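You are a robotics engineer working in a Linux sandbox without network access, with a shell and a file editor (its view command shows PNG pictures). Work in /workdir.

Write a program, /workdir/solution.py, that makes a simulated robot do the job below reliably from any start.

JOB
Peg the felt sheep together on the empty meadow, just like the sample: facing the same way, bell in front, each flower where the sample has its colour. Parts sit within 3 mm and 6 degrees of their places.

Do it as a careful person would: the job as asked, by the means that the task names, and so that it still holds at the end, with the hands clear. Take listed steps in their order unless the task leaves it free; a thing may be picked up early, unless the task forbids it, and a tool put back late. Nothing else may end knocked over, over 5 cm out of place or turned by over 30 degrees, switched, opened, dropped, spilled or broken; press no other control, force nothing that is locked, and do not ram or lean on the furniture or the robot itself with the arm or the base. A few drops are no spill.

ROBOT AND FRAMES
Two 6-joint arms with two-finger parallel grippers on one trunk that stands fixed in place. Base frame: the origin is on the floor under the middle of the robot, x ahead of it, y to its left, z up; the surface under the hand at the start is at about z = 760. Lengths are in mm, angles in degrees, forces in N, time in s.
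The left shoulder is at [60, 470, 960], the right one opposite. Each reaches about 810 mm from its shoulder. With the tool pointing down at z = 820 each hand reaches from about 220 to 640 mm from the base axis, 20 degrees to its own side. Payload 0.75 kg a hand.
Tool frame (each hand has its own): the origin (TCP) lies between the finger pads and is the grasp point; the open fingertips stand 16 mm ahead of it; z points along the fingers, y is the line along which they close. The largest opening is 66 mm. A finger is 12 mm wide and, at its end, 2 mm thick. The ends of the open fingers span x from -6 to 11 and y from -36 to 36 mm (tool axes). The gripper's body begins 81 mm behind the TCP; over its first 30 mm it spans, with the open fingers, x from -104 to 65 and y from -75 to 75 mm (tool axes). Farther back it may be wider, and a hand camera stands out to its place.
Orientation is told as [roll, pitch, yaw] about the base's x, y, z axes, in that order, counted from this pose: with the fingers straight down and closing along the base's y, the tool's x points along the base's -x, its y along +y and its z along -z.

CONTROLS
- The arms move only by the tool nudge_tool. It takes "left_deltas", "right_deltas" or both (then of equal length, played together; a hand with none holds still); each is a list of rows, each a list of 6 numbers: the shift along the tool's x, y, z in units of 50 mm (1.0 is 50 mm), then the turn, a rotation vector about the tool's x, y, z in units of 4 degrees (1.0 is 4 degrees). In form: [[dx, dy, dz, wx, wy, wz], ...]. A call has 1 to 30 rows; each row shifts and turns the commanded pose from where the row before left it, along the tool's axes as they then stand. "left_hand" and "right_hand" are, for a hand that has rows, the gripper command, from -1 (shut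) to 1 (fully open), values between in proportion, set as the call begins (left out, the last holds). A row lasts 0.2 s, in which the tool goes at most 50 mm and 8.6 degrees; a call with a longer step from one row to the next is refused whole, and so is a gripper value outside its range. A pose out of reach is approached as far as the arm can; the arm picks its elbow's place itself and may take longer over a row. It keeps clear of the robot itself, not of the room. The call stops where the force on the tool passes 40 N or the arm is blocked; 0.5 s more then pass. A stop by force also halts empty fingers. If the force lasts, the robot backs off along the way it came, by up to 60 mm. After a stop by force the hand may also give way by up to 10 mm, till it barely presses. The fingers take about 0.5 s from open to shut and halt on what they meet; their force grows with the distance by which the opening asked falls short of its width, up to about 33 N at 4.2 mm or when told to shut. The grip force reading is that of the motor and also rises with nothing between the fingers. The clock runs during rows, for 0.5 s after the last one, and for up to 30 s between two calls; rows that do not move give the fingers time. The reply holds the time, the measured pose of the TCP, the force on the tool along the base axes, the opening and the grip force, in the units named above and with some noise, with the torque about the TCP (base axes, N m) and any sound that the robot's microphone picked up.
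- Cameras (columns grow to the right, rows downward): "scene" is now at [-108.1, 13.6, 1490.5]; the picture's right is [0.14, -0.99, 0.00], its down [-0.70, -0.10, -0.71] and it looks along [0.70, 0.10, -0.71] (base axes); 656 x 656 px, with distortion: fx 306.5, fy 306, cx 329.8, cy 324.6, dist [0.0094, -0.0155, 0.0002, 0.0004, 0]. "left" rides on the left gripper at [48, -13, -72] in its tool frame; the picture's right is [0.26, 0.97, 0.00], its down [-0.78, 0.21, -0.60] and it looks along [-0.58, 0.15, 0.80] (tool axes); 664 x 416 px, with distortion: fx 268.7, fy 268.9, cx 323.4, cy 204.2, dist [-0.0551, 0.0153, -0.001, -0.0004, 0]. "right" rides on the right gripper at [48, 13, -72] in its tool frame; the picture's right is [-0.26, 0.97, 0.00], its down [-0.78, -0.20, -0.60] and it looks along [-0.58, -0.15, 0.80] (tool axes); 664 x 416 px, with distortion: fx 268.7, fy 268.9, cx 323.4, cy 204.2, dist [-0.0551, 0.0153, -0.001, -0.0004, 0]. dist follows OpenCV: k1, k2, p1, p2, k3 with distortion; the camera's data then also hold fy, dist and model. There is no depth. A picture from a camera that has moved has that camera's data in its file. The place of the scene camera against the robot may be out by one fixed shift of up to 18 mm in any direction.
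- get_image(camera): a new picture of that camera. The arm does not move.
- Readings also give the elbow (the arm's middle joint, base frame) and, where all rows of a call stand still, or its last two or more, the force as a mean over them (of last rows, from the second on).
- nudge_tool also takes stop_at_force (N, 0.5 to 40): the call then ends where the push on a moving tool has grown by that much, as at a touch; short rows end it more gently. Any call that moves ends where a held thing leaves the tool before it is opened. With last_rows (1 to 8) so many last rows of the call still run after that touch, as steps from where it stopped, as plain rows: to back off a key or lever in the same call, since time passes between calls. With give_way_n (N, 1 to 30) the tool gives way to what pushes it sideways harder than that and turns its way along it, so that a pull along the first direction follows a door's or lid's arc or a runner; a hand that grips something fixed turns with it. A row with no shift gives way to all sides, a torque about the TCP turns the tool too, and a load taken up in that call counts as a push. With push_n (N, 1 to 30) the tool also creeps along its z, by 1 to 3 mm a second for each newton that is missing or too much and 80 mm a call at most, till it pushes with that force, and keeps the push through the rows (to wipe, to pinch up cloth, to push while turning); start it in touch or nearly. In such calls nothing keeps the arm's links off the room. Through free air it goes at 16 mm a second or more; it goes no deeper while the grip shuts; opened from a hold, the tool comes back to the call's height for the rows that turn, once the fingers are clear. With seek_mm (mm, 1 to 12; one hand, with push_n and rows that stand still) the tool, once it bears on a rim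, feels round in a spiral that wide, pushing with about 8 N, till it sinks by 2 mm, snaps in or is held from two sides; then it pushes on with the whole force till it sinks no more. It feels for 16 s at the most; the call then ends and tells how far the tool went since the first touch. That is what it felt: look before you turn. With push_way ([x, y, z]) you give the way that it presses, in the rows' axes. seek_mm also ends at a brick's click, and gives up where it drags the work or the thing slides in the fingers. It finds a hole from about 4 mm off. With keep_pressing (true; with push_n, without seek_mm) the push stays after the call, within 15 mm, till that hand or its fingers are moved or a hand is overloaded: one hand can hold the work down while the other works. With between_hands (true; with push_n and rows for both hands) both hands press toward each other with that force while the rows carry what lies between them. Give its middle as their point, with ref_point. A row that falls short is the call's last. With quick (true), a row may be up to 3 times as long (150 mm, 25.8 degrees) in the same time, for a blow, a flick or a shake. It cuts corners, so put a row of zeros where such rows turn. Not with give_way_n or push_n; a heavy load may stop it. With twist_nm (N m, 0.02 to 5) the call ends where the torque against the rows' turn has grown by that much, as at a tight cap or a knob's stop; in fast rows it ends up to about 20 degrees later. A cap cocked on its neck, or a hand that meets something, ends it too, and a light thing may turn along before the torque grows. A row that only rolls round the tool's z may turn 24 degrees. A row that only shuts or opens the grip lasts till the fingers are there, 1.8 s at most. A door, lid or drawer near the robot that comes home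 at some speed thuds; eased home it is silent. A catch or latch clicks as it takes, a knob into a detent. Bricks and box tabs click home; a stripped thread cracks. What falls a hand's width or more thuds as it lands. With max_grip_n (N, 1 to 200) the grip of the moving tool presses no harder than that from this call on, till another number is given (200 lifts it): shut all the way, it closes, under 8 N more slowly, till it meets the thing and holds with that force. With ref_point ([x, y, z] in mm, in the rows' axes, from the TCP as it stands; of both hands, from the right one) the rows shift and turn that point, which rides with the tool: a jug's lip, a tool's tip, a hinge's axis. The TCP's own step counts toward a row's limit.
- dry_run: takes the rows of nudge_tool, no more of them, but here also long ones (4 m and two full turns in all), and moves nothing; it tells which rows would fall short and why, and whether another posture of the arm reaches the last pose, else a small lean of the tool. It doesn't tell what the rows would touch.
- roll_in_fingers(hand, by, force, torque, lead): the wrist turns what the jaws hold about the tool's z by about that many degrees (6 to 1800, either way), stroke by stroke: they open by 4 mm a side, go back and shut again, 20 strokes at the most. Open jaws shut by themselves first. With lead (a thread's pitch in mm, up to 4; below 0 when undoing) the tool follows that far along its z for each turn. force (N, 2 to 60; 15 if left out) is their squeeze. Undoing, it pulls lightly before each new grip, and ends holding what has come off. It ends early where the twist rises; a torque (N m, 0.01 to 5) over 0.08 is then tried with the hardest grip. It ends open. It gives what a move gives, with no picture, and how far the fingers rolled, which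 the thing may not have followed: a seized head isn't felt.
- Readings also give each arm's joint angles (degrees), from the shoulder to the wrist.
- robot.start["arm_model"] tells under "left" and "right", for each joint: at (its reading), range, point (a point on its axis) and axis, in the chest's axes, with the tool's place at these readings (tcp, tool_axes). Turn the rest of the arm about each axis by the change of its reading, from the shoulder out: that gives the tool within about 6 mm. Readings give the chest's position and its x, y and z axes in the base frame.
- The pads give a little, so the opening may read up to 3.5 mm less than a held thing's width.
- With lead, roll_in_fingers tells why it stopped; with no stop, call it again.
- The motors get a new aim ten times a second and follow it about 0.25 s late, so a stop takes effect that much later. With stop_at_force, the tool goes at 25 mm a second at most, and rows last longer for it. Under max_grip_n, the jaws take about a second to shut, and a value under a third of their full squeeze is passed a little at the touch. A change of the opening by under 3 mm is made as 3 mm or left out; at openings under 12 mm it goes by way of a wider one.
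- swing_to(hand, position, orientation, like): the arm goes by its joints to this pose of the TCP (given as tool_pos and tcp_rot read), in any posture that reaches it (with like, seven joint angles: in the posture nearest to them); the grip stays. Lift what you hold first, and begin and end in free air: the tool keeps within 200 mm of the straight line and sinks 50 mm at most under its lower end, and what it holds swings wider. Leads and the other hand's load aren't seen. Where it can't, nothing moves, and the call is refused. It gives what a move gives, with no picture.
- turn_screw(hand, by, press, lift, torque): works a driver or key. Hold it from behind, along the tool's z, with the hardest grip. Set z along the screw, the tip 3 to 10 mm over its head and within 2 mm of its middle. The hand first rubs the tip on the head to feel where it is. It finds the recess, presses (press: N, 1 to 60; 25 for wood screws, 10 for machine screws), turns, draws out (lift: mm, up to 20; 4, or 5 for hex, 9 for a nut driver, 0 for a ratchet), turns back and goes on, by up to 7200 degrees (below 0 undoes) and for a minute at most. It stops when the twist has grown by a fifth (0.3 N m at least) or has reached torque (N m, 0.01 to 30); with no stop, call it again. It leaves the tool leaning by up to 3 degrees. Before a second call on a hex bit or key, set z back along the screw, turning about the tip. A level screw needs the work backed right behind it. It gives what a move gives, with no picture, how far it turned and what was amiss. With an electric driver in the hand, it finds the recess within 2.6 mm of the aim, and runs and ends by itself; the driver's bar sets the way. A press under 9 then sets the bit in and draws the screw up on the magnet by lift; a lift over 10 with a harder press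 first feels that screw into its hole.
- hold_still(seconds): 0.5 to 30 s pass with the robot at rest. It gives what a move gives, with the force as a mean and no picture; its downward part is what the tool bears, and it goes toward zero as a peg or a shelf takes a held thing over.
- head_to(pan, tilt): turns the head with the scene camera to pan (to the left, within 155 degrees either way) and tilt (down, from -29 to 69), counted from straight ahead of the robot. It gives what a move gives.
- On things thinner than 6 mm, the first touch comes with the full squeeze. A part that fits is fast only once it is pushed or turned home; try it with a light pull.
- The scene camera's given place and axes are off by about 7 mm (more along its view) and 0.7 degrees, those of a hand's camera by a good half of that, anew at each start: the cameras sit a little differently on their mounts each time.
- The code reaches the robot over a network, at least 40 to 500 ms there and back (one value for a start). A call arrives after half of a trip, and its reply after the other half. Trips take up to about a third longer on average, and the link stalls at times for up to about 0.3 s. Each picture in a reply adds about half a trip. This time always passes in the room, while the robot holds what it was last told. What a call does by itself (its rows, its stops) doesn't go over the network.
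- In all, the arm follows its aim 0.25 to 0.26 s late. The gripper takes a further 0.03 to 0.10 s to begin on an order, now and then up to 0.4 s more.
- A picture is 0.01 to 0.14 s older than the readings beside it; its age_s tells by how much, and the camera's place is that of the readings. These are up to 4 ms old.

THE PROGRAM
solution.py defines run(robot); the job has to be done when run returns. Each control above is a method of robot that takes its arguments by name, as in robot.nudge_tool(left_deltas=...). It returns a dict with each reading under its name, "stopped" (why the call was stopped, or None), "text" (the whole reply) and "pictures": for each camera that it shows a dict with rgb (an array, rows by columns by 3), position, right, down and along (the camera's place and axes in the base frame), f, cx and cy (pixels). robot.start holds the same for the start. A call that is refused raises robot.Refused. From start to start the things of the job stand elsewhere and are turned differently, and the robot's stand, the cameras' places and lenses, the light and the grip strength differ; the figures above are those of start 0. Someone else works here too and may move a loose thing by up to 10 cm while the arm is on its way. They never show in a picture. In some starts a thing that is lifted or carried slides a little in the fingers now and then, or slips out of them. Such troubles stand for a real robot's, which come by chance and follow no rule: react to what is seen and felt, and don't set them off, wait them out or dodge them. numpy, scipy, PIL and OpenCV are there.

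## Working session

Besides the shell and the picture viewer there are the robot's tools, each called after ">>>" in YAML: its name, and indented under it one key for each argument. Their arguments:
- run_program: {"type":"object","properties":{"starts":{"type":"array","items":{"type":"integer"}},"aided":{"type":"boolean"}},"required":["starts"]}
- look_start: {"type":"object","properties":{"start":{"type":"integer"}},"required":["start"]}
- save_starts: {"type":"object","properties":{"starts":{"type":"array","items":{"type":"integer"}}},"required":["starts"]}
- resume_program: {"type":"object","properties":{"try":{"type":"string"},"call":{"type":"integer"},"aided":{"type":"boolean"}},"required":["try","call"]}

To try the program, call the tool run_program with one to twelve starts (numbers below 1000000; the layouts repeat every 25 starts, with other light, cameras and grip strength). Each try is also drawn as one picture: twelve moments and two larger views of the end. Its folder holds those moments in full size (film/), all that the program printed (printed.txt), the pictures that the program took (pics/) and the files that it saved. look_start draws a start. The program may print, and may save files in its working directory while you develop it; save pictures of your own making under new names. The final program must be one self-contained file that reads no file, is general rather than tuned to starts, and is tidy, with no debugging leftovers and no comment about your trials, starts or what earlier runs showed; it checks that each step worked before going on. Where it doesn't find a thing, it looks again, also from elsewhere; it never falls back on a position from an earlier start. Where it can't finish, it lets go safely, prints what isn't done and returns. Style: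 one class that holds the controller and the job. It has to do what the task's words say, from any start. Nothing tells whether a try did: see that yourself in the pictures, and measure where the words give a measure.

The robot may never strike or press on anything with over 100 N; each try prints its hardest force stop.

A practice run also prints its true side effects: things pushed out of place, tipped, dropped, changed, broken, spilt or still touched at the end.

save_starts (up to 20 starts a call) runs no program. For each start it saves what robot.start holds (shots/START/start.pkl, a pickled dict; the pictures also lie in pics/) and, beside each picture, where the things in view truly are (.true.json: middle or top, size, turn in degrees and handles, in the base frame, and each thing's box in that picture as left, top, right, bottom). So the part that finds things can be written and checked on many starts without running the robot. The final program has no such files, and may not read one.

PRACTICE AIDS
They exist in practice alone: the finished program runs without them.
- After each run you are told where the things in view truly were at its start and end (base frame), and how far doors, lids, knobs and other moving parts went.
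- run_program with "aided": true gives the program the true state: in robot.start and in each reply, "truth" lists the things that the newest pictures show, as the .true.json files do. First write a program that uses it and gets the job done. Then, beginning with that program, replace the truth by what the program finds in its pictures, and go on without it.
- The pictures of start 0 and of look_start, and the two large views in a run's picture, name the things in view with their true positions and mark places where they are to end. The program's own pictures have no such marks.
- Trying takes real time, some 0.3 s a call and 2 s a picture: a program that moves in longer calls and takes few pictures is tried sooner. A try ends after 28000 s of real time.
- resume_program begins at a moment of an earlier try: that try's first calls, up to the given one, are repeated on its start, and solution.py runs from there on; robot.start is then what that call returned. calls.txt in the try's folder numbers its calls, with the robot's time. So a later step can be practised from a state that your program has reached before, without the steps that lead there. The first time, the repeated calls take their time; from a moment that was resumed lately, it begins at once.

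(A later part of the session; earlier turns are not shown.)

```bash
cd /workdir && cat src/h_job.py
```

```text
    # ------------------------------------------------------------ handling a part

    def above(self, hand, pose, least_lift):
        """The pose, raised till the gripper is clear with its fingers wide open or with what they hold."""
        held = self.arms[hand].holds
        points = np.r_[finger_points(pose, self.arms[hand].opening if held else FULL_OPEN), carry(pose, BODY_POINTS)]
        if held:
            points = np.r_[points, cloud(place(held.shape, pose @ held.in_hand))]
        return shift(z=max(least_lift, -headroom(relief(self.things), points)[MARGINS.index(10 if held else 5.5)])) @ pose

    def spot(self, views, part, doubt, reach):
        """Find a part again near where it was."""
        found = recognise(views, part.shape, [part.pose], self.scene_round(part.pose[:3, 3], part), part.floor, doubt, reach)
        if found.rating < FAINT:
            raise Trouble(f"the {part.kind} part is not where it should be")
        part.pose = found.pose

    def pick(self, way):
        """Take a part, looking at it from afar and from near, and lift it clear."""
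        hand, part, arm = way.hand, way.part, self.arms[way.hand]
        self.last_spot, planned = part.pose[:3, 3], part.pose
        self.travel(hand, self.above(hand, part.pose @ way.pose @ shift(z=-15), HOVER))
        far = self.look(hand)
        self.spot([far], part, (5, 5, 1.5, 2, 2, 6), 14)
        if norm((part.pose - planned)[:3, 3]) > 10:
            return False
        self.grip(hand, way.width + OPEN_PLAY)
        self.straight(hand, withdrawn(part.pose @ way.pose, 14), 8)
        views = [self.look(hand), far]
        self.spot(views[:1], part, (2, 2, 1.5, 1, 1, 3), 4)
        part.doubt = np.array([2, 2, 2.5, 2, 2, 4])
        fit(views, [part], self.scene_round(part.pose[:3, 3], part), (4, 2.5, 2),
            loose_rig(views, part.pose[:3, 3], (0.7, 0.7, 0.7, 0.15, 0.15, 0.15)))
        tool = part.pose @ way.pose
        self.straight(hand, withdrawn(tool, 5), 5, within=3)
        self.edge(hand, np.zeros(3), [withdrawn(tool, 2)[:3, 3], tool[:3, 3]], free=False)
        for _ in range(2):
            miss = (self.tool_at(hand) - tool)[:3, 3]
            if norm(miss) > 1.5:
                self.edge(hand, np.zeros(3), [tool[:3, 3]], free=miss[2] < 4)
        in_hand = inv(self.tool_at(hand)) @ part.pose
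        self.grip(hand, 0, max_grip_n=KINDS[part.kind].squeeze)
        if not 0.4 * way.width < arm.opening < way.width + 4:
            self.release(hand, way.width + OPEN_PLAY)
            raise Trouble(f"the fingers missed the {part.kind} part")
        self.loose.remove(part)
        part.in_hand = shift(y=-carry(in_hand, way.point)[1]) @ in_hand
        part.pivot = inv(part.in_hand) @ shift(*carry(part.in_hand, way.point))
        part.width, part.floor, arm.holds = way.width, -np.inf, part
        if arm.opening < way.width - 2.5:
            part.shape = squashed(part.shape, way.point, way.pose[:3, 1], (arm.opening + 1) / way.width)
        self.straight(hand, shift(z=14) @ self.tool_at(hand), 4, free=False)
        self.straight(hand, self.above(hand, self.tool_at(hand), 16), 8)
        self.check_hold(hand)
        return True

    def check_hold(self, hand):
        """See how the part sits in the fingers, which may have turned it."""
        part, view = self.arms[hand].holds, self.look(hand)
        scene, tries = self.scene_round(part.pose[:3, 3]), []
        for angle in (0, -18, 18):
            trial = place(part.shape, part.pose @ part.pivot @ turn("y", angle) @ inv(part.pivot), (1, 0.5, 1, 4, 8, 4))
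            trial.pivot = part.pivot
            fit([view], [trial], scene, (8, 5, 3, 2))
            tries.append((rate([view], trial, scene) * (0.85 * (trial.count > 40) if angle else 1), trial.pose))
        part.pose = max(tries, key=lambda found: found[0])[1]
        part.in_hand = inv(self.tool_at(hand)) @ part.pose

    def release(self, hand, opening):
        """Open the fingers, draw them up and away, and open them fully."""
        arm = self.arms[hand]
        part, arm.holds = arm.holds, None
        if part:
            part.shape, part.pivot = SHAPES[part.kind], shift(*SHAPES[part.kind][0].centre)
            self.loose.append(part)
        self.grip(hand, opening)
        self.straight(hand, withdrawn(self.tool_at(hand), 14), 4, free=False)
        self.straight(hand, self.above(hand, self.tool_at(hand) @ shift(z=-15), 15), 8)
        self.grip(hand, FULL_OPEN)

    def put_down(self, hand, rest):
        part = self.arms[hand].holds
        if rest.seat:
            return self.insert(hand, rest.seat, np.eye(4))
        tool = rest.pose @ inv(part.in_hand)
        self.travel(hand, self.above(hand, tool, 25))
        self.straight(hand, shift(z=5) @ tool)
        self.edge(hand, np.zeros(3), [tool[:3, 3] + [0, 0, z] for z in (3, 1, -1)], free=False)
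        self.release(hand, part.width + RELEASE_PLAY)
        middle = carry(rest.pose, KINDS[part.kind].middle)
        tilts = KINDS[part.kind].usual + KINDS[part.kind].fallen * (part.kind in ("ear", "tuft"))
        self.loose.remove(part)
        found = self.recognise_part([self.look(hand)], part.kind, resting(part.kind, tilts, middle, self.level_at(middle)), reach=12)
        if found.rating < LIKELY:
            raise Trouble(f"the {part.kind} part is not where it was put")
        self.loose.append(found)

    def group_of(self, seat):
        """The meadow or the rack that a seat belongs to, and all that stands on it."""
        if seat.base is not self.rack:
            return self.built
        return [self.rack.part] + [part for part in self.loose if self.level_at(part.pose[:3, 3]) == TABLE + RACK_TOP]

    def watch(self, hand, seat):
        """Set the other hand's camera where it sees the part meet its seat from the side."""
        side, part = self.tool_at(hand)[:3, 1], self.arms[hand].holds
        tip = carry(part.pose, seat.tip)
        sights = np.r_[mouth(seat) + ring(7, z=1, count=6), tip + ring(7, z=4, count=6), [tip + [0, 0, 12]]]
        pose, _ = self.viewpoint(OTHER[hand], sights, 140, lambda back: 2 * (1 - np.abs(back @ side)) + 3 * np.abs(back[:, 2] - 0.4),
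                                 [seat.base.part])
        if pose is not None:
            self.travel(OTHER[hand], pose)

    def measure(self, hand, seat, part):
        """Fit the work, and then a seat's base and the part at it, to the pictures of both hands."""
        views = [self.look(hand), self.look(OTHER[hand])]
        base, centre = seat.base.part, mouth(seat)
        group = [thing for thing in self.group_of(seat) if thing is not part]
        others = self.scene_round(centre, part, *group)
        whole = place(merged(group, group[0].pose), group[0].pose, (4, 4, 3, 1, 1, 2))
        whole.pivot = shift(*carry(inv(whole.pose), centre))
        fit(views, [whole], others + [part], (14, 8, 4), loose_rig(views, centre, (3, 3, 3, 0.4, 0.4, 0.4)))
        move_with(group, whole.pose)
        if seat.kind == "body" or base is group[0]:
            base, rest = whole, []
            whole.doubt = np.array([1.5, 1.5, 1.5, 0.5, 0.5, 1])
        else:
            rest = [place(merged([thing for thing in group if thing is not base], whole.pose), whole.pose, [1e-3] * 6)]
            base.doubt = np.array([1.5, 1.5, 0.7, 1.5, 1.5, 2.5])
        held = self.arms[hand].holds
        if not held:
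            part.pose = seat_pose(seat) @ part.on_seat
        part.doubt = np.array([1.5, 0.7, 1.5, 3, 6, 3] if held else [1.5, 1.5, 3, 4, 4, 4])
        fit(views, [base, part] + rest, others, (8, 5, 3, 2), loose_rig(views, centre, (1.5, 1.5, 1.5, 0.3, 0.3, 0.3)))
        move_with(group, whole.pose)
        if held:
            part.in_hand = inv(self.tool_at(hand)) @ part.pose
        return views

    def tip_offset(self, hand, seat):
        """Where the held part's peg or hole is, from the mouth of its seat."""
        return carry(self.arms[hand].holds.pose, seat.tip) - mouth(seat)

    def rub(self, hand, seat, radius, depth):
        """Press the held part lightly on its seat's mouth and lead it round a spiral till it sinks in."""
        arm = self.arms[hand]
        tip = carry(arm.holds.in_hand, seat.tip)
        self.edge(hand, tip, [mouth(seat, 2)])
        rounds = np.tile(ring(radius, count=5), (3, 1)) * np.sqrt(np.linspace(0.1, 1, 15))[:, None]
        offsets = np.r_[np.outer([1, -1, -0.6 * depth, -depth], UP), rounds - [0, 0, depth], np.outer([depth] * 2, DOWN)]
        path = self.fine_path(hand, tip, mouth(seat) + offsets)
        ways = senses(np.vstack([arm.joints, path]))
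        ways[:, 1] = 1
        for aims in np.split(path + arm.sag + ways * JOINT_FRICTION, [9, 14]):
            self.drive(hand, aims)
            if self.tip_offset(hand, seat)[2] < SUNK:
                break
        self.drive(hand, [path[-1] + arm.sag])

    def insert(self, hand, seat, symmetry):
        """Bring the held part over a seat, rub it in, lower it and let go; gives how far from its place it then is."""
        part = self.arms[hand].holds

        def tool(height):
            return shift(z=height) @ seat_pose(seat) @ symmetry @ inv(part.in_hand)

        self.last_spot = mouth(seat)
        self.travel(hand, self.above(hand, tool(seat.depth), 25))
        self.straight(hand, tool(seat.depth + 9))
        self.watch(hand, seat)
        self.measure(hand, seat, part)
        for radius, depth in RUBS:
            cost, short = room_cost(relief(self.things), tool(0), part.width, RELEASE_PLAY, seat.depth - seat.peck + 1)
            if not np.isfinite(cost + self.strain(hand, tool(0), 4)):
                raise Trouble(f"the {part.kind} part sits badly in the fingers")
            self.straight(hand, tool(seat.depth + 4), 3, within=3)
            self.measure(hand, seat, part)
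            self.rub(hand, seat, radius, depth)
            self.measure(hand, seat, part)
            if self.tip_offset(hand, seat)[2] < SUNK:
                break
            self.straight(hand, shift(z=5) @ self.tool_at(hand), 3, free=False)
        else:
            raise Trouble(f"the {part.kind} part does not go in")
        heights = np.linspace(self.tip_offset(hand, seat)[2], (short or -1) - seat.depth, int(seat.depth / 2.5) + 1)
        self.edge(hand, carry(part.in_hand, seat.tip), [mouth(seat, height) for height in heights[1:]], free=False)
        self.release(hand, part.width + RELEASE_PLAY)
        part.on_seat, part.floor = symmetry, seat_floor(seat)
        part.pose = seat_pose(seat) @ symmetry
        self.measure(hand, seat, part)
        group = self.group_of(seat)
        move_with(group + [part] * (part not in group), shift(*group[0].pose[:2, 3], TABLE) @ turn("z", heading(group[0].pose[:2, 0])))

    # ------------------------------------------------------------ the job

    def held_way(self, hand, seat, onward):
        """How the part in the fingers goes on: into its seat with one of its symmetries, or to a rest."""
        part = self.arms[hand].holds
        hold = Record(pose=inv(part.in_hand)[None], point=part.pivot[None, :3, 3], width=np.array([part.width]), cost=np.zeros(1))
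        costs = self.seat_costs(hand, relief(self.things), seat, hold)[:, 0] if seat else np.array([np.inf])
        way = Record(cost=costs.min(), rest=None, symmetry=symmetries(part.kind)[np.argmin(costs)])
        if way.cost > HOP + 2 + least(onward, GRASPS[part.kind].cost):
            way = min(way, self.best_rest(part, {hand: hold}, onward), key=lambda way: way.cost)
        return way

    def advance(self, seat):
        """Take a part and put it into a seat, or down where it can be taken better."""
        onward = self.onward_costs(seat, self.things)
        way = self.choose_way(seat, onward)
        if not np.isfinite(way.cost):
            raise Trouble(f"no {seat.kind} part is in reach")
        self.failures.append((seat.kind, way.pose))
        if self.pick(way):
            onward = self.held_way(way.hand, seat, onward)
            if not np.isfinite(onward.cost):
                raise Trouble(f"the {seat.kind} part has nowhere to go")
            if onward.rest:
                self.put_down(way.hand, onward.rest)
            else:
                self.insert(way.hand, seat, onward.symmetry)
                distance, angle = seat_error(seat, way.part.pose)
                if way.part.match < 0.3 or distance > 3 or angle > 10:
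                    raise Trouble(f"the {seat.kind} part does not sit well")
                self.loose.remove(way.part)
                seat.part = way.part
        self.failures.pop()

    def fetch_early(self, part):
        """Bring a part nearer if the growing sheep would stand in the way to it."""
        seat = [seat for seat in self.seats if seat.kind == part.kind][-1]
        sheep = [stand_in(other) for other in self.seats[:self.seats.index(seat)]]
        picks = self.pick_costs(part)
        if least(self.pick_costs(part, sheep)) > least(picks) + 2:
            way = self.detour(part, picks, self.onward_costs(seat, self.built + sheep), sheep)
            if np.isfinite(way.cost) and self.pick(way):
                self.put_down(way.hand, way.rest)

    def let_go(self):
        """Put down what a hand still holds, and leave both hands open and clear."""
        for hand, arm in self.arms.items():
            part = arm.holds
            if part and arm.opening > 3:
                with contextlib.suppress(Trouble):
                    self.straight(hand, self.above(hand, self.tool_at(hand), 20), free=False)
                    self.check_hold(hand)
                    seat = next(seat for seat in self.seats if seat.kind == part.kind and not seat.part)
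                    way = self.held_way(hand, None, self.onward_costs(seat, self.things))
                    if way.rest:
                        self.put_down(hand, way.rest)
            if arm.holds and arm.opening <= 3:
                self.last_spot, arm.holds = part.pose[:3, 3], None
            if arm.opening < FULL_OPEN - 3:
                self.release(hand, arm.opening + RELEASE_PLAY)

    def attempt(self, step, *arguments):
        """Do a step; if it does not work, let go and take stock again."""
        for step in [functools.partial(step, *arguments)] + [self.recover] * 3:
            try:
                return step()
            except Trouble as trouble:
                print(f"{trouble}; looking again")
        raise Trouble("the arms cannot go on")

    def recover(self):
        self.let_go()
        self.take_stock(self.overview(self.ground.part.pose[:3, 3], STANCES[:4]))

    def next_seat(self):
        """The first empty seat that has all that it rests on, and has not been given up."""
        for seat in self.seats:
            needs = RESTS_ON.get(seat.kind, ())
            if not seat.part and seat.base.part and seat.tries < MOST_TRIES and all(
                    other.part for other in self.seats if other.kind in needs):
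                return seat
        return None

    def work(self):
        self.take_stock(self.begin())
        self.seats = sum((self.order_of(stage) for stage in self.stages[:1]), []) + sum(self.stages[1:], [])
        for part in [part for part in self.loose if part.kind not in RACKED]:
            if part in self.loose:
                self.attempt(self.fetch_early, part)
        while seat := self.next_seat():
            if seat.kind == "ear" and not any(other.tries for other in self.seats if other.kind == "ear"):
                first = self.seats.index(seat)
                self.seats[first:first + 2] = self.order_of(self.seats[first:first + 2])
                seat = self.seats[first]
            seat.tries += 1
            self.attempt(self.advance, seat)


def run(robot):
    builder = SheepBuilder(robot)
    try:
        builder.work()
    except Trouble as trouble:
        print(trouble)
    builder.let_go()
    for hand in HANDS:
        builder.park(hand)
    missing = [seat.kind for seat in builder.seats if not seat.part]
    print("not done: " + ", ".join(missing) if missing else "the sheep is finished")
```

```bash
cd /workdir && cat dev/trace.py dev/mk.sh dev/n1.py dev/ed.py; ls runs/ runs/019_start4 | head -60
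```

```text
import time,traceback
NOTES=open('notes.txt','w')
def say(*a): print(*a,file=NOTES,flush=True)
def lean(P): return angle_between(P[:3,2],np.array(DOWN))
def hook(name,after=None,before=None):
    old=getattr(SheepBuilder,name)
    def new(b,*a,**k):
        if before: before(b,*a)
        r=old(b,*a,**k)
        if after: after(b,r,*a)
        return r
    setattr(SheepBuilder,name,new)
def _look(b,v,hand): v.index=sum(t.startswith('pic') for t,_ in b.robot.log)-1;b.lastview=v
hook('look',_look)
def T_(b): return f"[t{b.robot.last['t']:.0f} c{len(b.robot.log)}]"
def keep(b):
    r=b.robot;b.robot=None;lv=b.__dict__.pop('lastview',None);s=dumps(b);b.robot=r;b.lastview=lv
    r.states.append((len(r.log),s))
def _adv(b,seat): keep(b);b.robot.save();say(T_(b),'SEAT',seat.kind,b.seats.index(seat),'try',seat.tries)
hook('advance',before=_adv)
hook('pick',before=lambda b,w:say(T_(b),' pick',w.part.kind,w.hand,f'lean {lean(w.pose):.0f}/{lean(w.part.pose@w.pose):.0f} w {w.width:.1f} cost {w.cost:.1f}','rest' if w.rest else '',w.part.pose[:3,3].round()),after=lambda b,r,w:r or say('  moved'))
_rec=recognise
def recognise(views,shape,poses,scene,*a,**k):
    r=_rec(views,shape,poses,scene,*a,**k);recognise.last=r;return r
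_spot=SheepBuilder.spot
def spot(b,views,part,*a):
    p=part.pose
    try: _spot(b,views,part,*a)
    finally:
        f=recognise.last;say(f'  spot r {f.rating:.2f} m {f.match:.2f} n {f.count}',difference(f.pose,p).round(1));snap(b.robot,'spot '+part.kind,views,[f],b.scene_round(p[:3,3],part),(p@part.pivot)[:3,3])
SheepBuilder.spot=spot
def _grip(b,r,hand,opening):
    if opening==0: say(T_(b),'  grip',b.arms[hand].opening,b.robot.last[hand+'_grip_force'],'F',b.robot.last[hand+'_force'],'q',b.arms[hand].joints.round())
    elif abs(b.arms[hand].opening-min(opening,66))>2: say('  open',opening,b.arms[hand].opening)
hook('grip',_grip)
def _hold0(b,hand): b.h0=b.arms[hand].holds.in_hand
def _hold(b,r,hand):
    p=b.arms[hand].holds;say('  hold',untwist(inv(p.pivot)@inv(b.h0)@p.in_hand@p.pivot).round(1),b.arms[hand].opening);snap(b.robot,'hold '+p.kind,[b.lastview],[p],[],(p.pose@p.pivot)[:3,3])
hook('check_hold',_hold,_hold0)
hook('held_way',lambda b,w,*a:say(f'  onward {w.cost:.1f}',getattr(w,'rest',None) and (w.rest.pose[:3,3].round(),bool(w.rest.seat))))
def _meas0(b,hand,seat,part): b.m0=(seat_pose(seat),getattr(part,'in_hand',None));b.cur=(seat,part)
def truth_of(b,kind): return [(t['centre'],t['yaw'],t['tilt']) for t in (b.robot.truth or []) if kind in t['name']]
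def _meas(b,views,hand,seat,part):
    held=b.arms[hand].holds;rel=untwist(inv(seat_pose(seat)@shift(*seat.tip)@shift(z=seat.depth*bool(held)))@part.pose@shift(*seat.tip))
    say(T_(b),f'  meas m {part.match:.2f} n {part.count} seat',difference(seat_pose(seat),b.m0[0]).round(1),*(['hand',untwist(inv(part.pivot)@inv(b.m0[1])@part.in_hand@part.pivot).round(1)] if held else []),'rel',rel.round(1))
    snap(b.robot,('meas ' if held else 'left ')+part.kind,views,[seat.base.part,part]+[t for t in b.group_of(seat) if t is not seat.base.part and t is not part],[],mouth(seat,8))
hook('measure',_meas,_meas0)
def _edge(b,r,hand,point,targets,*a):
    say('   edge',(carry(b.tool_at(hand),point)-targets[-1]).round(1),'dz',round(targets[-1][2]-targets[0][2],1),'F',b.robot.last[hand+'_force'])
hook('edge',_edge)
def _rub0(b,*a): b.c0=len(b.robot.log)
hook('rub',lambda b,r,hand,seat,*a:say('   RUB',seat.kind,a,'calls',len(b.robot.log)-b.c0-2,b.tip_offset(hand,seat).round(1),'F',b.robot.last[hand+'_force'],'sag',b.arms[hand].sag.round(1)),_rub0)
hook('insert',lambda b,r,hand,seat,sym:say('  DONE',seat.kind,np.round(seat_error(seat,b.cur[1].pose),1),f'm {b.cur[1].match:.2f}'))
hook('viewpoint',lambda b,r,*a:say(f'  view {r[1]:.1f}'))
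hook('let_go',before=lambda b:say(T_(b),'LETGO',{h:(a.opening,bool(a.holds)) for h,a in b.arms.items()}))
def _stock(b,views,*a):
    say(T_(b),'STOCK',''.join('#' if s.part else '.' for s in b.seats),[(p.kind,round(getattr(p,'rating',0),2)) for p in b.loose if getattr(p,'rating',0)<.5],'missing',[k for k in KINDS if b.wanted(k)>0]);b.robot.save()
hook('take_stock',_stock)
_ti=Trouble.__init__
def _tinit(s,*a): _ti(s,*a);say('TROUBLE',*a)
Trouble.__init__=_tinit
class Quit(BaseException): pass
LIMIT=3
def _att(b,*a):
    if sum(s.tries for s in b.seats)-sum(bool(s.part) for s in b.seats)>LIMIT+4: raise Quit
hook('attempt',before=_att)
_run=run;_print=print
def run(robot):
    global print
    R=Logged(robot);t0=time.time()
    print=lambda *a,**k:_print(*a,**k) if k else _print(*a,file=NOTES,flush=True)
    try: _run(R)
    except Quit: say('QUIT')
    except Exception: say(traceback.format_exc())
    finally: say('END',R.last['t'],time.time()-t0);R.save()
#!/bin/bash
cd /workdir; cat src/*.py dev/logger.py $1 > solution.py; python3 -c "import ast;ast.parse(open('solution.py').read())"
import sys,re,glob
for f in sorted(glob.glob(f'/workdir/runs/{sys.argv[1]}*/notes.txt')):
    out=[];rub=0
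    for l in open(f):
        if 'SEAT' in l: m=re.match(r'\[t(\d+) c(\d+)\] SEAT (\w+)',l);out.append(f'\n  c{m[2]} {m[3]}' if out and ('!' in out[-1] or 'STOCK' in out[-1]) else f'| c{m[2]} {m[3]}')
        elif ' pick ' in l: m=re.search(r'pick (\w+) (\w+) lean (\S+) w \S+ cost (\S+) (rest)?',l);out.append(f'{m[2][0].upper()}{m[3]}'+(f'~{m[1]}' if m[5] else ''))
        elif 'RUB' in l: out.append('r')
        elif 'DONE' in l: out.append(re.sub(r'\s+',' ',l[l.index('['):l.index(']')+1]))
        elif 'TROUBLE' in l: out.append('!'+l[8:].strip()[:70])
        elif 'moved' in l: out.append('MOVED')
        elif 'STOCK' in l: out.append(l[l.index('STOCK'):].strip().replace("'",''))
        elif 'END' in l or 'QUIT' in l or 'Error' in l or 'finished' in l or 'not done' in l: out.append(l.strip()[:150])
    print(f.split('/')[-2],' '.join(out).replace('r r','rr').replace('r r','rr'))
def sub(f,a,b):
    s=open(f).read();assert s.count(a)==1,(f,a,s.count(a));open(f,'w').write(s.replace(a,b))
def between(f,a,b,new):
    s=open(f).read();assert s.count(a)==1,(f,a,s.count(a));i=s.index(a);j=s.index(b,i+1) if b else len(s);open(f,'w').write(s[:i]+new+s[j:])
A,B,C,E,F,G,H=['/workdir/src/'+n+'.py' for n in 'a_geom b_shapes c_vision e_motion f_survey g_plan h_job'.split()]
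runs/:
002_start1
004_start5
005_start4
005_start5
006_start5
007_start5
008_start5
009_start5
010_start5
011_start5
012_start20
013_start0
013_start1
013_start10
013_start11
013_start2
013_start3
013_start4
013_start5
013_start6
013_start7
013_start8
013_start9
014_start0
014_start2
014_start5
014_start6
015_start0
015_start2
015_start5
015_start6
016_start2
016_start5
017_start0
017_start11
017_start2
017_start4
017_start5
017_start6
018_start0
018_start5
019_start0
019_start11
019_start2
019_start4
019_start5
019_start6
020_start0
021_start0
022_start0

runs/019_start4:
calls.txt
extra.pkl
film
film.png
log.pkl
notes.txt
pics
```

```bash
cd /workdir && cat runs/019_start4/printed.txt | head -40; cut -c1-260 runs/019_start4/notes.txt | head -120
```

```text
[t94 c32] STOCK ............... [('leg', 0.45), ('leg', 0.5), ('leg', 0.47), ('leg', 0.42)] missing []
[t94 c32] SEAT yellow 0 try 1
[t94 c32]  pick yellow left lean 35/35 w 22.0 cost 1.0  [343.  -5. 764.]
  spot r 0.74 m 0.97 n 87 [ 1.7 -0.7  3.6 -0.6 -2.3  0.5]
  spot r 0.71 m 0.92 n 111 [-1.2 -0.1  0.3  0.3 -0.2  0.6]
   edge [-0.  -0.1 -0.8] dz -2.0 F [-0.4, 0.4, -0.5]
[t131 c41]   grip 18.4 4.8 F [-0.1, 0.7, -0.8] q [ 70.  40.  88. -49.  40.  92.]
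  hold [ 0.4 -0.1  1.  -1.7 -3.  -0.2] 16.2
  onward 0.6 None
  view 0.8
[t150 c49]   meas m 0.71 n 162 seat [ 1.1 -0.7  1.6  0.2 -0.   0. ] hand [-1.6  0.2  2.5 -0.5  4.4 -1.2] rel [   2.6   -1.3    9.     3.9   -5.5 -178.7]
[t153 c52]   meas m 0.72 n 164 seat [-0.6  0.6  0.   0.2  0.4  0.2] hand [ 0.1 -0.   0.6 -0.1  1.7 -0.3] rel [  -0.4    0.9    0.9    1.2   -1.9 -179.7]
   edge [ 0.5 -0.9  0.4] dz 0.0 F [3.6, -3.4, -0.4]
   RUB yellow (2.5, 4.0) calls 1 [-0.4  0.3 -1. ] F [-2.8, 3.0, -0.7] sag [-0.1 -1.7 -0.4 -0.3  0.1  0.4]
[t158 c57]   meas m 0.73 n 155 seat [ 1.1 -1.3  0.1 -0.2 -0.1 -0.6] hand [-0.5  0.1  0.5  0.2 -0.4 -0. ] rel [  -0.7   -1.3   -1.2    1.3   -2.4 -179.2]
[t163 c61]   meas m 0.71 n 165 seat [-0.3  0.3 -0.1  0.1 -0.   0.2] hand [ 0.2 -0.  -0.5 -0.3 -0.2 -0.2] rel [   0.1    0.1    4.1    0.     0.1 -179.8]
   edge [0.6 1.7 3. ] dz 0.0 F [-2.3, 1.5, -0.6]
   RUB yellow (2.5, 4.0) calls 1 [ 0.   0.3 -4.3] F [2.9, -2.2, 0.6] sag [-0.1 -1.8  0.2 -0.4 -0.3  0.5]
[t168 c66]   meas m 0.76 n 142 seat [ 0.2  0.1  0.1 -0.   0.1  0.1] hand [-0.1  0.1  0.4  2.1 -0.3 -0.7] rel [  0.8   0.8  -4.6  -2.5  -1.7 179.4]
   edge [-0.3  0.6  0.7] dz -8.3 F [2.5, -2.4, -0.5]
[t178 c73]   meas m 0.93 n 134 seat [-1.4  0.8  0.   0.  -0.2  0.7] rel [ -0.8   0.9  -0.2   2.   -1.4 177.1]
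  DONE yellow [0.8 1.6] m 0.93
[t178 c73] SEAT pink 1 try 1
[t178 c73]  pick pink left lean 25/25 w 22.0 cost 0.6  [373.  25. 765.]
  spot r 0.71 m 0.97 n 60 [ 0.7 -1.6  2.6 -0.3  0.2  0.4]
  spot r 0.83 m 0.99 n 80 [ 0.1 -0.   2.2 -0.   0.1  0.4]
   edge [0.5 0.1 2. ] dz -2.0 F [-0.3, -0.3, -0.3]
   edge [ 0.4 -0.8  1.2] dz 0.0 F [-0.2, -0.8, -0.3]
[t201 c83]   grip 17.9 4.5 F [-0.6, -0.1, 0.1] q [ 51.  35.  92.  21.  30. 142.]
  hold [-0.1 -0.7  1.2  0.9  1.5  0.3] 15.9
  onward 0.3 None
  view 1.4
[t223 c92]   meas m 0.95 n 99 seat [-0.3 -0.7  2.5  0.3  0.6 -0.7] hand [-1.6  0.2  2.6 -0.2 -2.4 -0.2] rel [  -0.6   -2.4    1.1   -1.6   -2.6 -178.9]
[t226 c95]   meas m 0.93 n 100 seat [ 0.2 -0.1 -0.1 -0.1 -0.2 -0. ] hand [-0.1  0.2  0.6  1.8 -1.   0.5] rel [  -2.5   -0.2    2.3   -3.5   -0.2 -179.6]
   edge [0.4 0.1 1.1] dz 0.0 F [1.9, -1.4, -0.5]
   RUB pink (2.5, 4.0) calls 3 [ 2.  -1.3 -0.6] F [1.2, -0.6, 1.4] sag [-0.1 -1.5 -0.6 -0.  -0.2  0.1]
[t234 c102]   meas m 0.90 n 97 seat [-0.3  0.1  0.  -0.   0.  -0. ] hand [ 0.2  0.  -0.6  1.5  4.1  1. ] rel [  -0.3    5.4    0.1   -1.8    7.2 -179.5]
[t239 c106]   meas m 0.92 n 98 seat [ 0.4 -0.4  0.3 -0.1  0.1 -0. ] hand [-0.1  0.1  0.2  0.7  0.  -0.3] rel [  -0.5    0.5    5.5   -1.     0.5 -179.4]
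   edge [ 0.4 -0.8 -2.4] dz 0.0 F [5.1, -4.8, 0.5]
   RUB pink (2.5, 4.0) calls 3 [ 1.4 -2.8 -1.9] F [4.8, -4.1, 1.2] sag [-0.1 -1.9 -0.4  0.1 -0.5 -0. ]
[t248 c113]   meas m 0.90 n 93 seat [ 0.3  0.  -0.1  0.   0.   0.1] hand [ 0.4  0.1 -0.9 -0.9 -7.9 -0.4] rel [  -0.4   -2.2   -0.4   -5.4  -10.6 -179.1]
[t254 c118]   meas m 0.95 n 97 seat [-0.7  0.2 -0.2 -0.1 -0.1  0. ] hand [ 0.1 -0.1 -0.2 -0.2 -0.7  0.3] rel [  0.2  -0.4   3.9   0.6   1.3 179.4]
   edge [-0.3  0.1  3.1] dz 0.0 F [-3.1, 2.5, -0.8]
   RUB pink (2.0, 6.0) calls 3 [ 3.1 -1.9 -0.7] F [0.7, -0.7, 3.4] sag [-0.1 -1.7 -0.3  0.1 -0.3 -0. ]
[t263 c125]   meas m 0.94 n 93 seat [ 0.1  0.1  0.   0.  -0.1 -0. ] hand [ 0.2 -0.1 -0.3  0.7  0.6 -0.3] rel [  -0.6    4.1   -0.4   -0.5    0.8 -179.7]
[t267 c129]   meas m 0.94 n 100 seat [-0.1 -0.2  0.1 -0.  -0.1  0. ] hand [ 0.1 -0.1 -0.2 -0.3  0.7  0.3] rel [  0.1   0.6   4.5  -0.6  -1.2 179.5]
   edge [0.  0.1 1.6] dz 0.0 F [-0.4, -0.3, 0.2]
   RUB pink (3.5, 4.5) calls 3 [ 2.6 -1.3 -1.8] F [3.9, -3.8, 2.0] sag [-0.1 -1.5 -0.8  0.1 -0.1  0.1]
[t276 c136]   meas m 0.89 n 96 seat [-0.5 -0.1 -0.1 -0.   0.1  0.2] hand [ 0.6 -0.2 -0.7  2.4  6.   0.3] rel [  -0.5    7.5   -0.5    2.3   11.6 -179.2]
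[t282 c140]   meas m 0.77 n 101 seat [-0.3  0.6 -3.7  0.2  0.2  0.1] hand [-1.3  0.8  1.5 -0.5 -0.3  0.7] rel [  1.5   0.5   5.8  -0.   -0.2 179.1]
   edge [-1.2 -0.2 -0.6] dz 0.0 F [3.2, -3.3, 0.2]
   RUB pink (2.5, 7.0) calls 3 [ 2.3 -2.3 -1. ] F [-2.0, 1.2, 0.5] sag [-0.1 -1.3 -1.2 -0.1  0.1  0.1]
[t290 c147]   meas m 0.82 n 91 seat [ 0.5  0.1  4.  -0.  -0.  -0.2] hand [ 0.9 -0.3 -2.  -0.1 -2.  -0.6] rel [  -0.1    1.8   -2.8   -1.4   -2.4 -179.8]
   edge [ 3.6 -4.1 11.7] dz -9.7 F [0.1, -0.8, 4.1]
[t300 c154]   meas m 0.00 n 97 seat [ 0.1 -0.5  0.  -0.3 -0.3  0. ] rel [   0.    -0.    -0.     0.1    0.  -179.9]
  DONE pink [0.1 0.1] m 0.00
TROUBLE the pink part does not sit well
the pink part does not sit well; looking again
[t300 c154] LETGO {'left': (65.9, False), 'right': (66.0, False)}
[t368 c177] STOCK #.............. [] missing []
[t368 c177] SEAT pink 1 try 2
TROUBLE no pink part is in reach
no pink part is in reach; looking again
[t368 c177] LETGO {'left': (65.9, False), 'right': (66.0, False)}
[t438 c199] STOCK #.............. [] missing []
[t438 c199] SEAT pink 1 try 3
TROUBLE no pink part is in reach
no pink part is in reach; looking again
[t438 c199] LETGO {'left': (65.9, False), 'right': (66.0, False)}
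[t506 c221] STOCK #.............. [] missing []
[t506 c221] SEAT pink 1 try 4
TROUBLE no pink part is in reach
no pink part is in reach; looking again
[t506 c221] LETGO {'left': (65.9, False), 'right': (66.0, False)}
[t574 c243] STOCK #.............. [] missing []
[t574 c243] SEAT pink 1 try 5
TROUBLE no pink part is in reach
no pink part is in reach; looking again
[t574 c243] LETGO {'left': (65.9, False), 'right': (66.0, False)}
[t641 c265] STOCK #.............. [] missing []
[t641 c265] SEAT pink 1 try 6
TROUBLE no pink part is in reach
no pink part is in reach; looking again
[t641 c265] LETGO {'left': (65.9, False), 'right': (66.0, False)}
[t709 c287] STOCK #.............. [] missing []
[t709 c287] SEAT pink 1 try 7
TROUBLE no pink part is in reach
no pink part is in reach; looking again
[t709 c287] LETGO {'left': (65.9, False), 'right': (66.0, False)}
[t776 c309] STOCK #.............. [] missing []
QUIT
END 776.1 925.7097189426422
```

```bash
cd /workdir && cat dev/v1.py dev/logger.py dev/tr.py dev/tr2.py; python3 dev/tr2.py 019_start4 "pink meadow" 80 156 | cut -c1-250 | head -60
```

```text
exec(open('dev/lib.py').read())
S=snaps(sys.argv[1],lambda t,i:eval(sys.argv[2]))
a=int(sys.argv[3]) if len(sys.argv)>3 else 0;b=int(sys.argv[4]) if len(sys.argv)>4 else 999
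print(len(S),[(s.tag,s.views[0].index) for s in S[a:b]])
snapsheet(S[a:b],'v_a.png',cols=6,mm=int(sys.argv[5]) if len(sys.argv)>5 else 80,px=250,raw=len(sys.argv)>6)


import pickle
np.set_printoptions(precision=2,suppress=True,linewidth=180)
def plain(t): return dict(pose=t.pose.copy(),floor=t.floor,shape=t.shape,kind=getattr(t,'kind',''))
def snap(R,tag,views,things,others,point): R.extra.append((tag,[dict(pose=v.pose.copy(),fingers=[plain(f) for f in v.fingers],index=v.index) for v in views],[plain(t) for t in things],[plain(t) for t in others],np.array(point)))
class Logged:
    def __init__(s,robot): s.r=robot; s.start=robot.start; s.Refused=robot.Refused; s.log=[]; s.tag=''; s.last=robot.start; s.extra=[]; s.states=[]; s.truth=robot.start.get('truth')
    def __getattr__(s,name):
        def call(**kw):
            r=getattr(s.r,name)(**kw)
            if r.get('truth'): s.truth=r['truth']
            if name=='get_image': s.log.append(('pic '+s.tag,dict(r,pictures={h:{k:v for k,v in p.items() if k!='rgb'} for h,p in r['pictures'].items()})))
            else:
                s.last=r; s.log.append((name,dict(r,args=kw)))
                if r.get('stopped'): print('   STOPPED',len(s.log),r['stopped'])
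            return r
        return call
    def save(s): pickle.dump(s.log,open('log.pkl','wb')); pickle.dump(s.extra,open('extra.pkl','wb')); pickle.dump(s.states,open('states.pkl','wb'))
CAL5={'left':([-0.52,0,0.31,2.16,0.58,0.39],[-10.99,0.04,4.29,0.34,0.32,-0.08],[48.5,-13,-72.2,-31.2,-24,72.4]),
      'right':([-1.81,-0.08,0.4,3.2,2.85,0.94],[-3.38,5.59,-8.75,-0.09,-0.24,0.1],[48.5,12.8,-72.8,-25.7,-33.4,100.8])}
def cal5(b):
    for h,(q,m,n) in CAL5.items(): b.arms[h].offsets=np.array(q); b.arms[h].mount=shift(*m[:3])@twist(n)@twist([0,0,0]+m[3:])
import io
class Pick(pickle.Pickler):
    def persistent_id(s,o): return o.__name__ if o is Thing or o is SheepBuilder else None
class Unpick(pickle.Unpickler):
    def persistent_load(s,name): return globals()[name]
def dumps(o): f=io.BytesIO();Pick(f).dump(o);return f.getvalue()
def loads(s): return Unpick(io.BytesIO(s)).load()
exec(open('dev/lib.py').read())
L=load(sys.argv[1]);c=int(sys.argv[2]) if len(sys.argv)>2 else len(L);T={}
for k,(t,r) in enumerate(L[:c]):
    for x in r.get('truth') or []:
        if len(sys.argv)<4 or sys.argv[3] in x['name']: T[(x['name'],tuple(np.round(np.array(x['centre'])/8)))]=(k+1,x)
for k,x in sorted(T.values(),key=lambda v:v[0]):
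    if k>c-int(sys.argv[4] if len(sys.argv)>4 else 12): print(k,x['name'],x['centre'],'yaw',x['yaw'],'tilt',x['tilt'],x.get('foot_top_z'),x.get('size'))
exec(open('dev/lib.py').read())
L=load(sys.argv[1]);last={};a=int(sys.argv[3]) if len(sys.argv)>3 else 0;b=int(sys.argv[4]) if len(sys.argv)>4 else 9999;seen=set()
for k,(t,r) in enumerate(L):
    for x in r.get('truth') or []:
        if any(w in x['name'] for w in sys.argv[2].split(',')):
            key=(x['name'],tuple(x['centre']),x['yaw'],x['tilt'])
            if key not in seen and a<=k+1<=b: print(k+1,x['name'].split()[-1],x['centre'],'yaw',x['yaw'],'tilt',x['tilt'],x.get('foot_top_z'))
            seen.add(key)
```

```bash
cd /workdir && python3 dev/tr2.py 019_start4 "pink,meadow" 80 160 | cut -c1-250 | head -60; python3 dev/v1.py 019_start4 "'pink' in t and ('meas' in t or 'left' in t)" 0 12 60
```

```text
83 flower [377.0, 21.0, 786.0] yaw -135.0 tilt 1 [764.0, 807.0]
84 flower [378.0, 20.0, 801.0] yaw -135.0 tilt 1 [779.0, 822.0]
85 flower [379.0, 21.0, 816.0] yaw -135.0 tilt 0 [795.0, 838.0]
87 flower [540.0, 13.0, 817.0] yaw -129.0 tilt 3 [795.0, 839.0]
88 flower [540.0, 11.0, 801.0] yaw -129.0 tilt 2 [779.0, 824.0]
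89 flower [540.0, 12.0, 802.0] yaw -129.0 tilt 2 [780.0, 824.0]
93 flower [542.0, 11.0, 804.0] yaw -130.0 tilt 2 [782.0, 826.0]
96 flower [541.0, 10.0, 805.0] yaw -130.0 tilt 2 [782.0, 827.0]
97 flower [542.0, 7.0, 802.0] yaw -130.0 tilt 2 [779.0, 824.0]
98 flower [544.0, 7.0, 802.0] yaw -129.0 tilt 4 [780.0, 825.0]
99 flower [544.0, 7.0, 801.0] yaw -129.0 tilt 5 [779.0, 824.0]
100 flower [544.0, 8.0, 802.0] yaw -129.0 tilt 5 [779.0, 824.0]
103 flower [544.0, 7.0, 808.0] yaw -129.0 tilt 5 [785.0, 831.0]
104 flower [541.0, 10.0, 807.0] yaw -129.0 tilt 3 [785.0, 830.0]
107 flower [541.0, 9.0, 801.0] yaw -129.0 tilt 3 [779.0, 824.0]
108 flower [543.0, 8.0, 801.0] yaw -129.0 tilt 4 [779.0, 824.0]
109 flower [541.0, 8.0, 801.0] yaw -129.0 tilt 8 [778.0, 824.0]
110 flower [540.0, 9.0, 801.0] yaw -130.0 tilt 8 [778.0, 825.0]
114 flower [542.0, 7.0, 812.0] yaw -130.0 tilt 7 [789.0, 835.0]
115 flower [544.0, 10.0, 807.0] yaw -130.0 tilt 6 [785.0, 830.0]
116 flower [540.0, 10.0, 806.0] yaw -131.0 tilt 6 [783.0, 829.0]
119 flower [540.0, 10.0, 807.0] yaw -131.0 tilt 5 [784.0, 830.0]
120 flower [543.0, 8.0, 802.0] yaw -131.0 tilt 5 [779.0, 824.0]
121 flower [544.0, 7.0, 802.0] yaw -130.0 tilt 5 [779.0, 824.0]
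122 flower [544.0, 8.0, 801.0] yaw -130.0 tilt 5 [779.0, 824.0]
123 flower [544.0, 8.0, 801.0] yaw -131.0 tilt 5 [779.0, 824.0]
126 flower [544.0, 7.0, 806.0] yaw -131.0 tilt 5 [783.0, 828.0]
127 flower [541.0, 10.0, 806.0] yaw -131.0 tilt 5 [784.0, 829.0]
130 flower [540.0, 10.0, 805.0] yaw -131.0 tilt 5 [783.0, 828.0]
131 flower [544.0, 8.0, 802.0] yaw -130.0 tilt 5 [780.0, 825.0]
132 flower [545.0, 7.0, 802.0] yaw -130.0 tilt 8 [778.0, 825.0]
133 flower [543.0, 8.0, 801.0] yaw -131.0 tilt 12 [777.0, 826.0]
134 flower [544.0, 7.0, 801.0] yaw -131.0 tilt 11 [777.0, 826.0]
137 flower [545.0, 6.0, 805.0] yaw -131.0 tilt 12 [781.0, 829.0]
138 flower [540.0, 9.0, 806.0] yaw -130.0 tilt 6 [783.0, 829.0]
139 flower [539.0, 9.0, 804.0] yaw -130.0 tilt 6 [781.0, 827.0]
140 flower [539.0, 9.0, 803.0] yaw -130.0 tilt 6 [780.0, 826.0]
141 flower [539.0, 10.0, 801.0] yaw -130.0 tilt 6 [779.0, 824.0]
142 flower [542.0, 7.0, 801.0] yaw -128.0 tilt 9 [777.0, 824.0]
143 flower [542.0, 7.0, 801.0] yaw -129.0 tilt 7 [778.0, 825.0]
144 flower [542.0, 8.0, 801.0] yaw -130.0 tilt 6 [778.0, 824.0]
147 flower [542.0, 8.0, 801.0] yaw -131.0 tilt 6 [778.0, 824.0]
148 flower [543.0, 7.0, 801.0] yaw -130.0 tilt 7 [778.0, 825.0]
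149 flower [544.0, 7.0, 801.0] yaw -130.0 tilt 11 [777.0, 826.0]
150 flower [578.0, -37.0, 801.0] yaw -171.0 tilt 173 [778.0, 824.0]
12 [('meas pink', 31), ('meas pink', 33), ('meas pink', 35), ('meas pink', 37), ('meas pink', 39), ('meas pink', 41), ('meas pink', 43), ('meas pink', 45), ('meas pink', 47), ('meas pink', 49), ('meas pink', 51), ('left pink', 53)]
```

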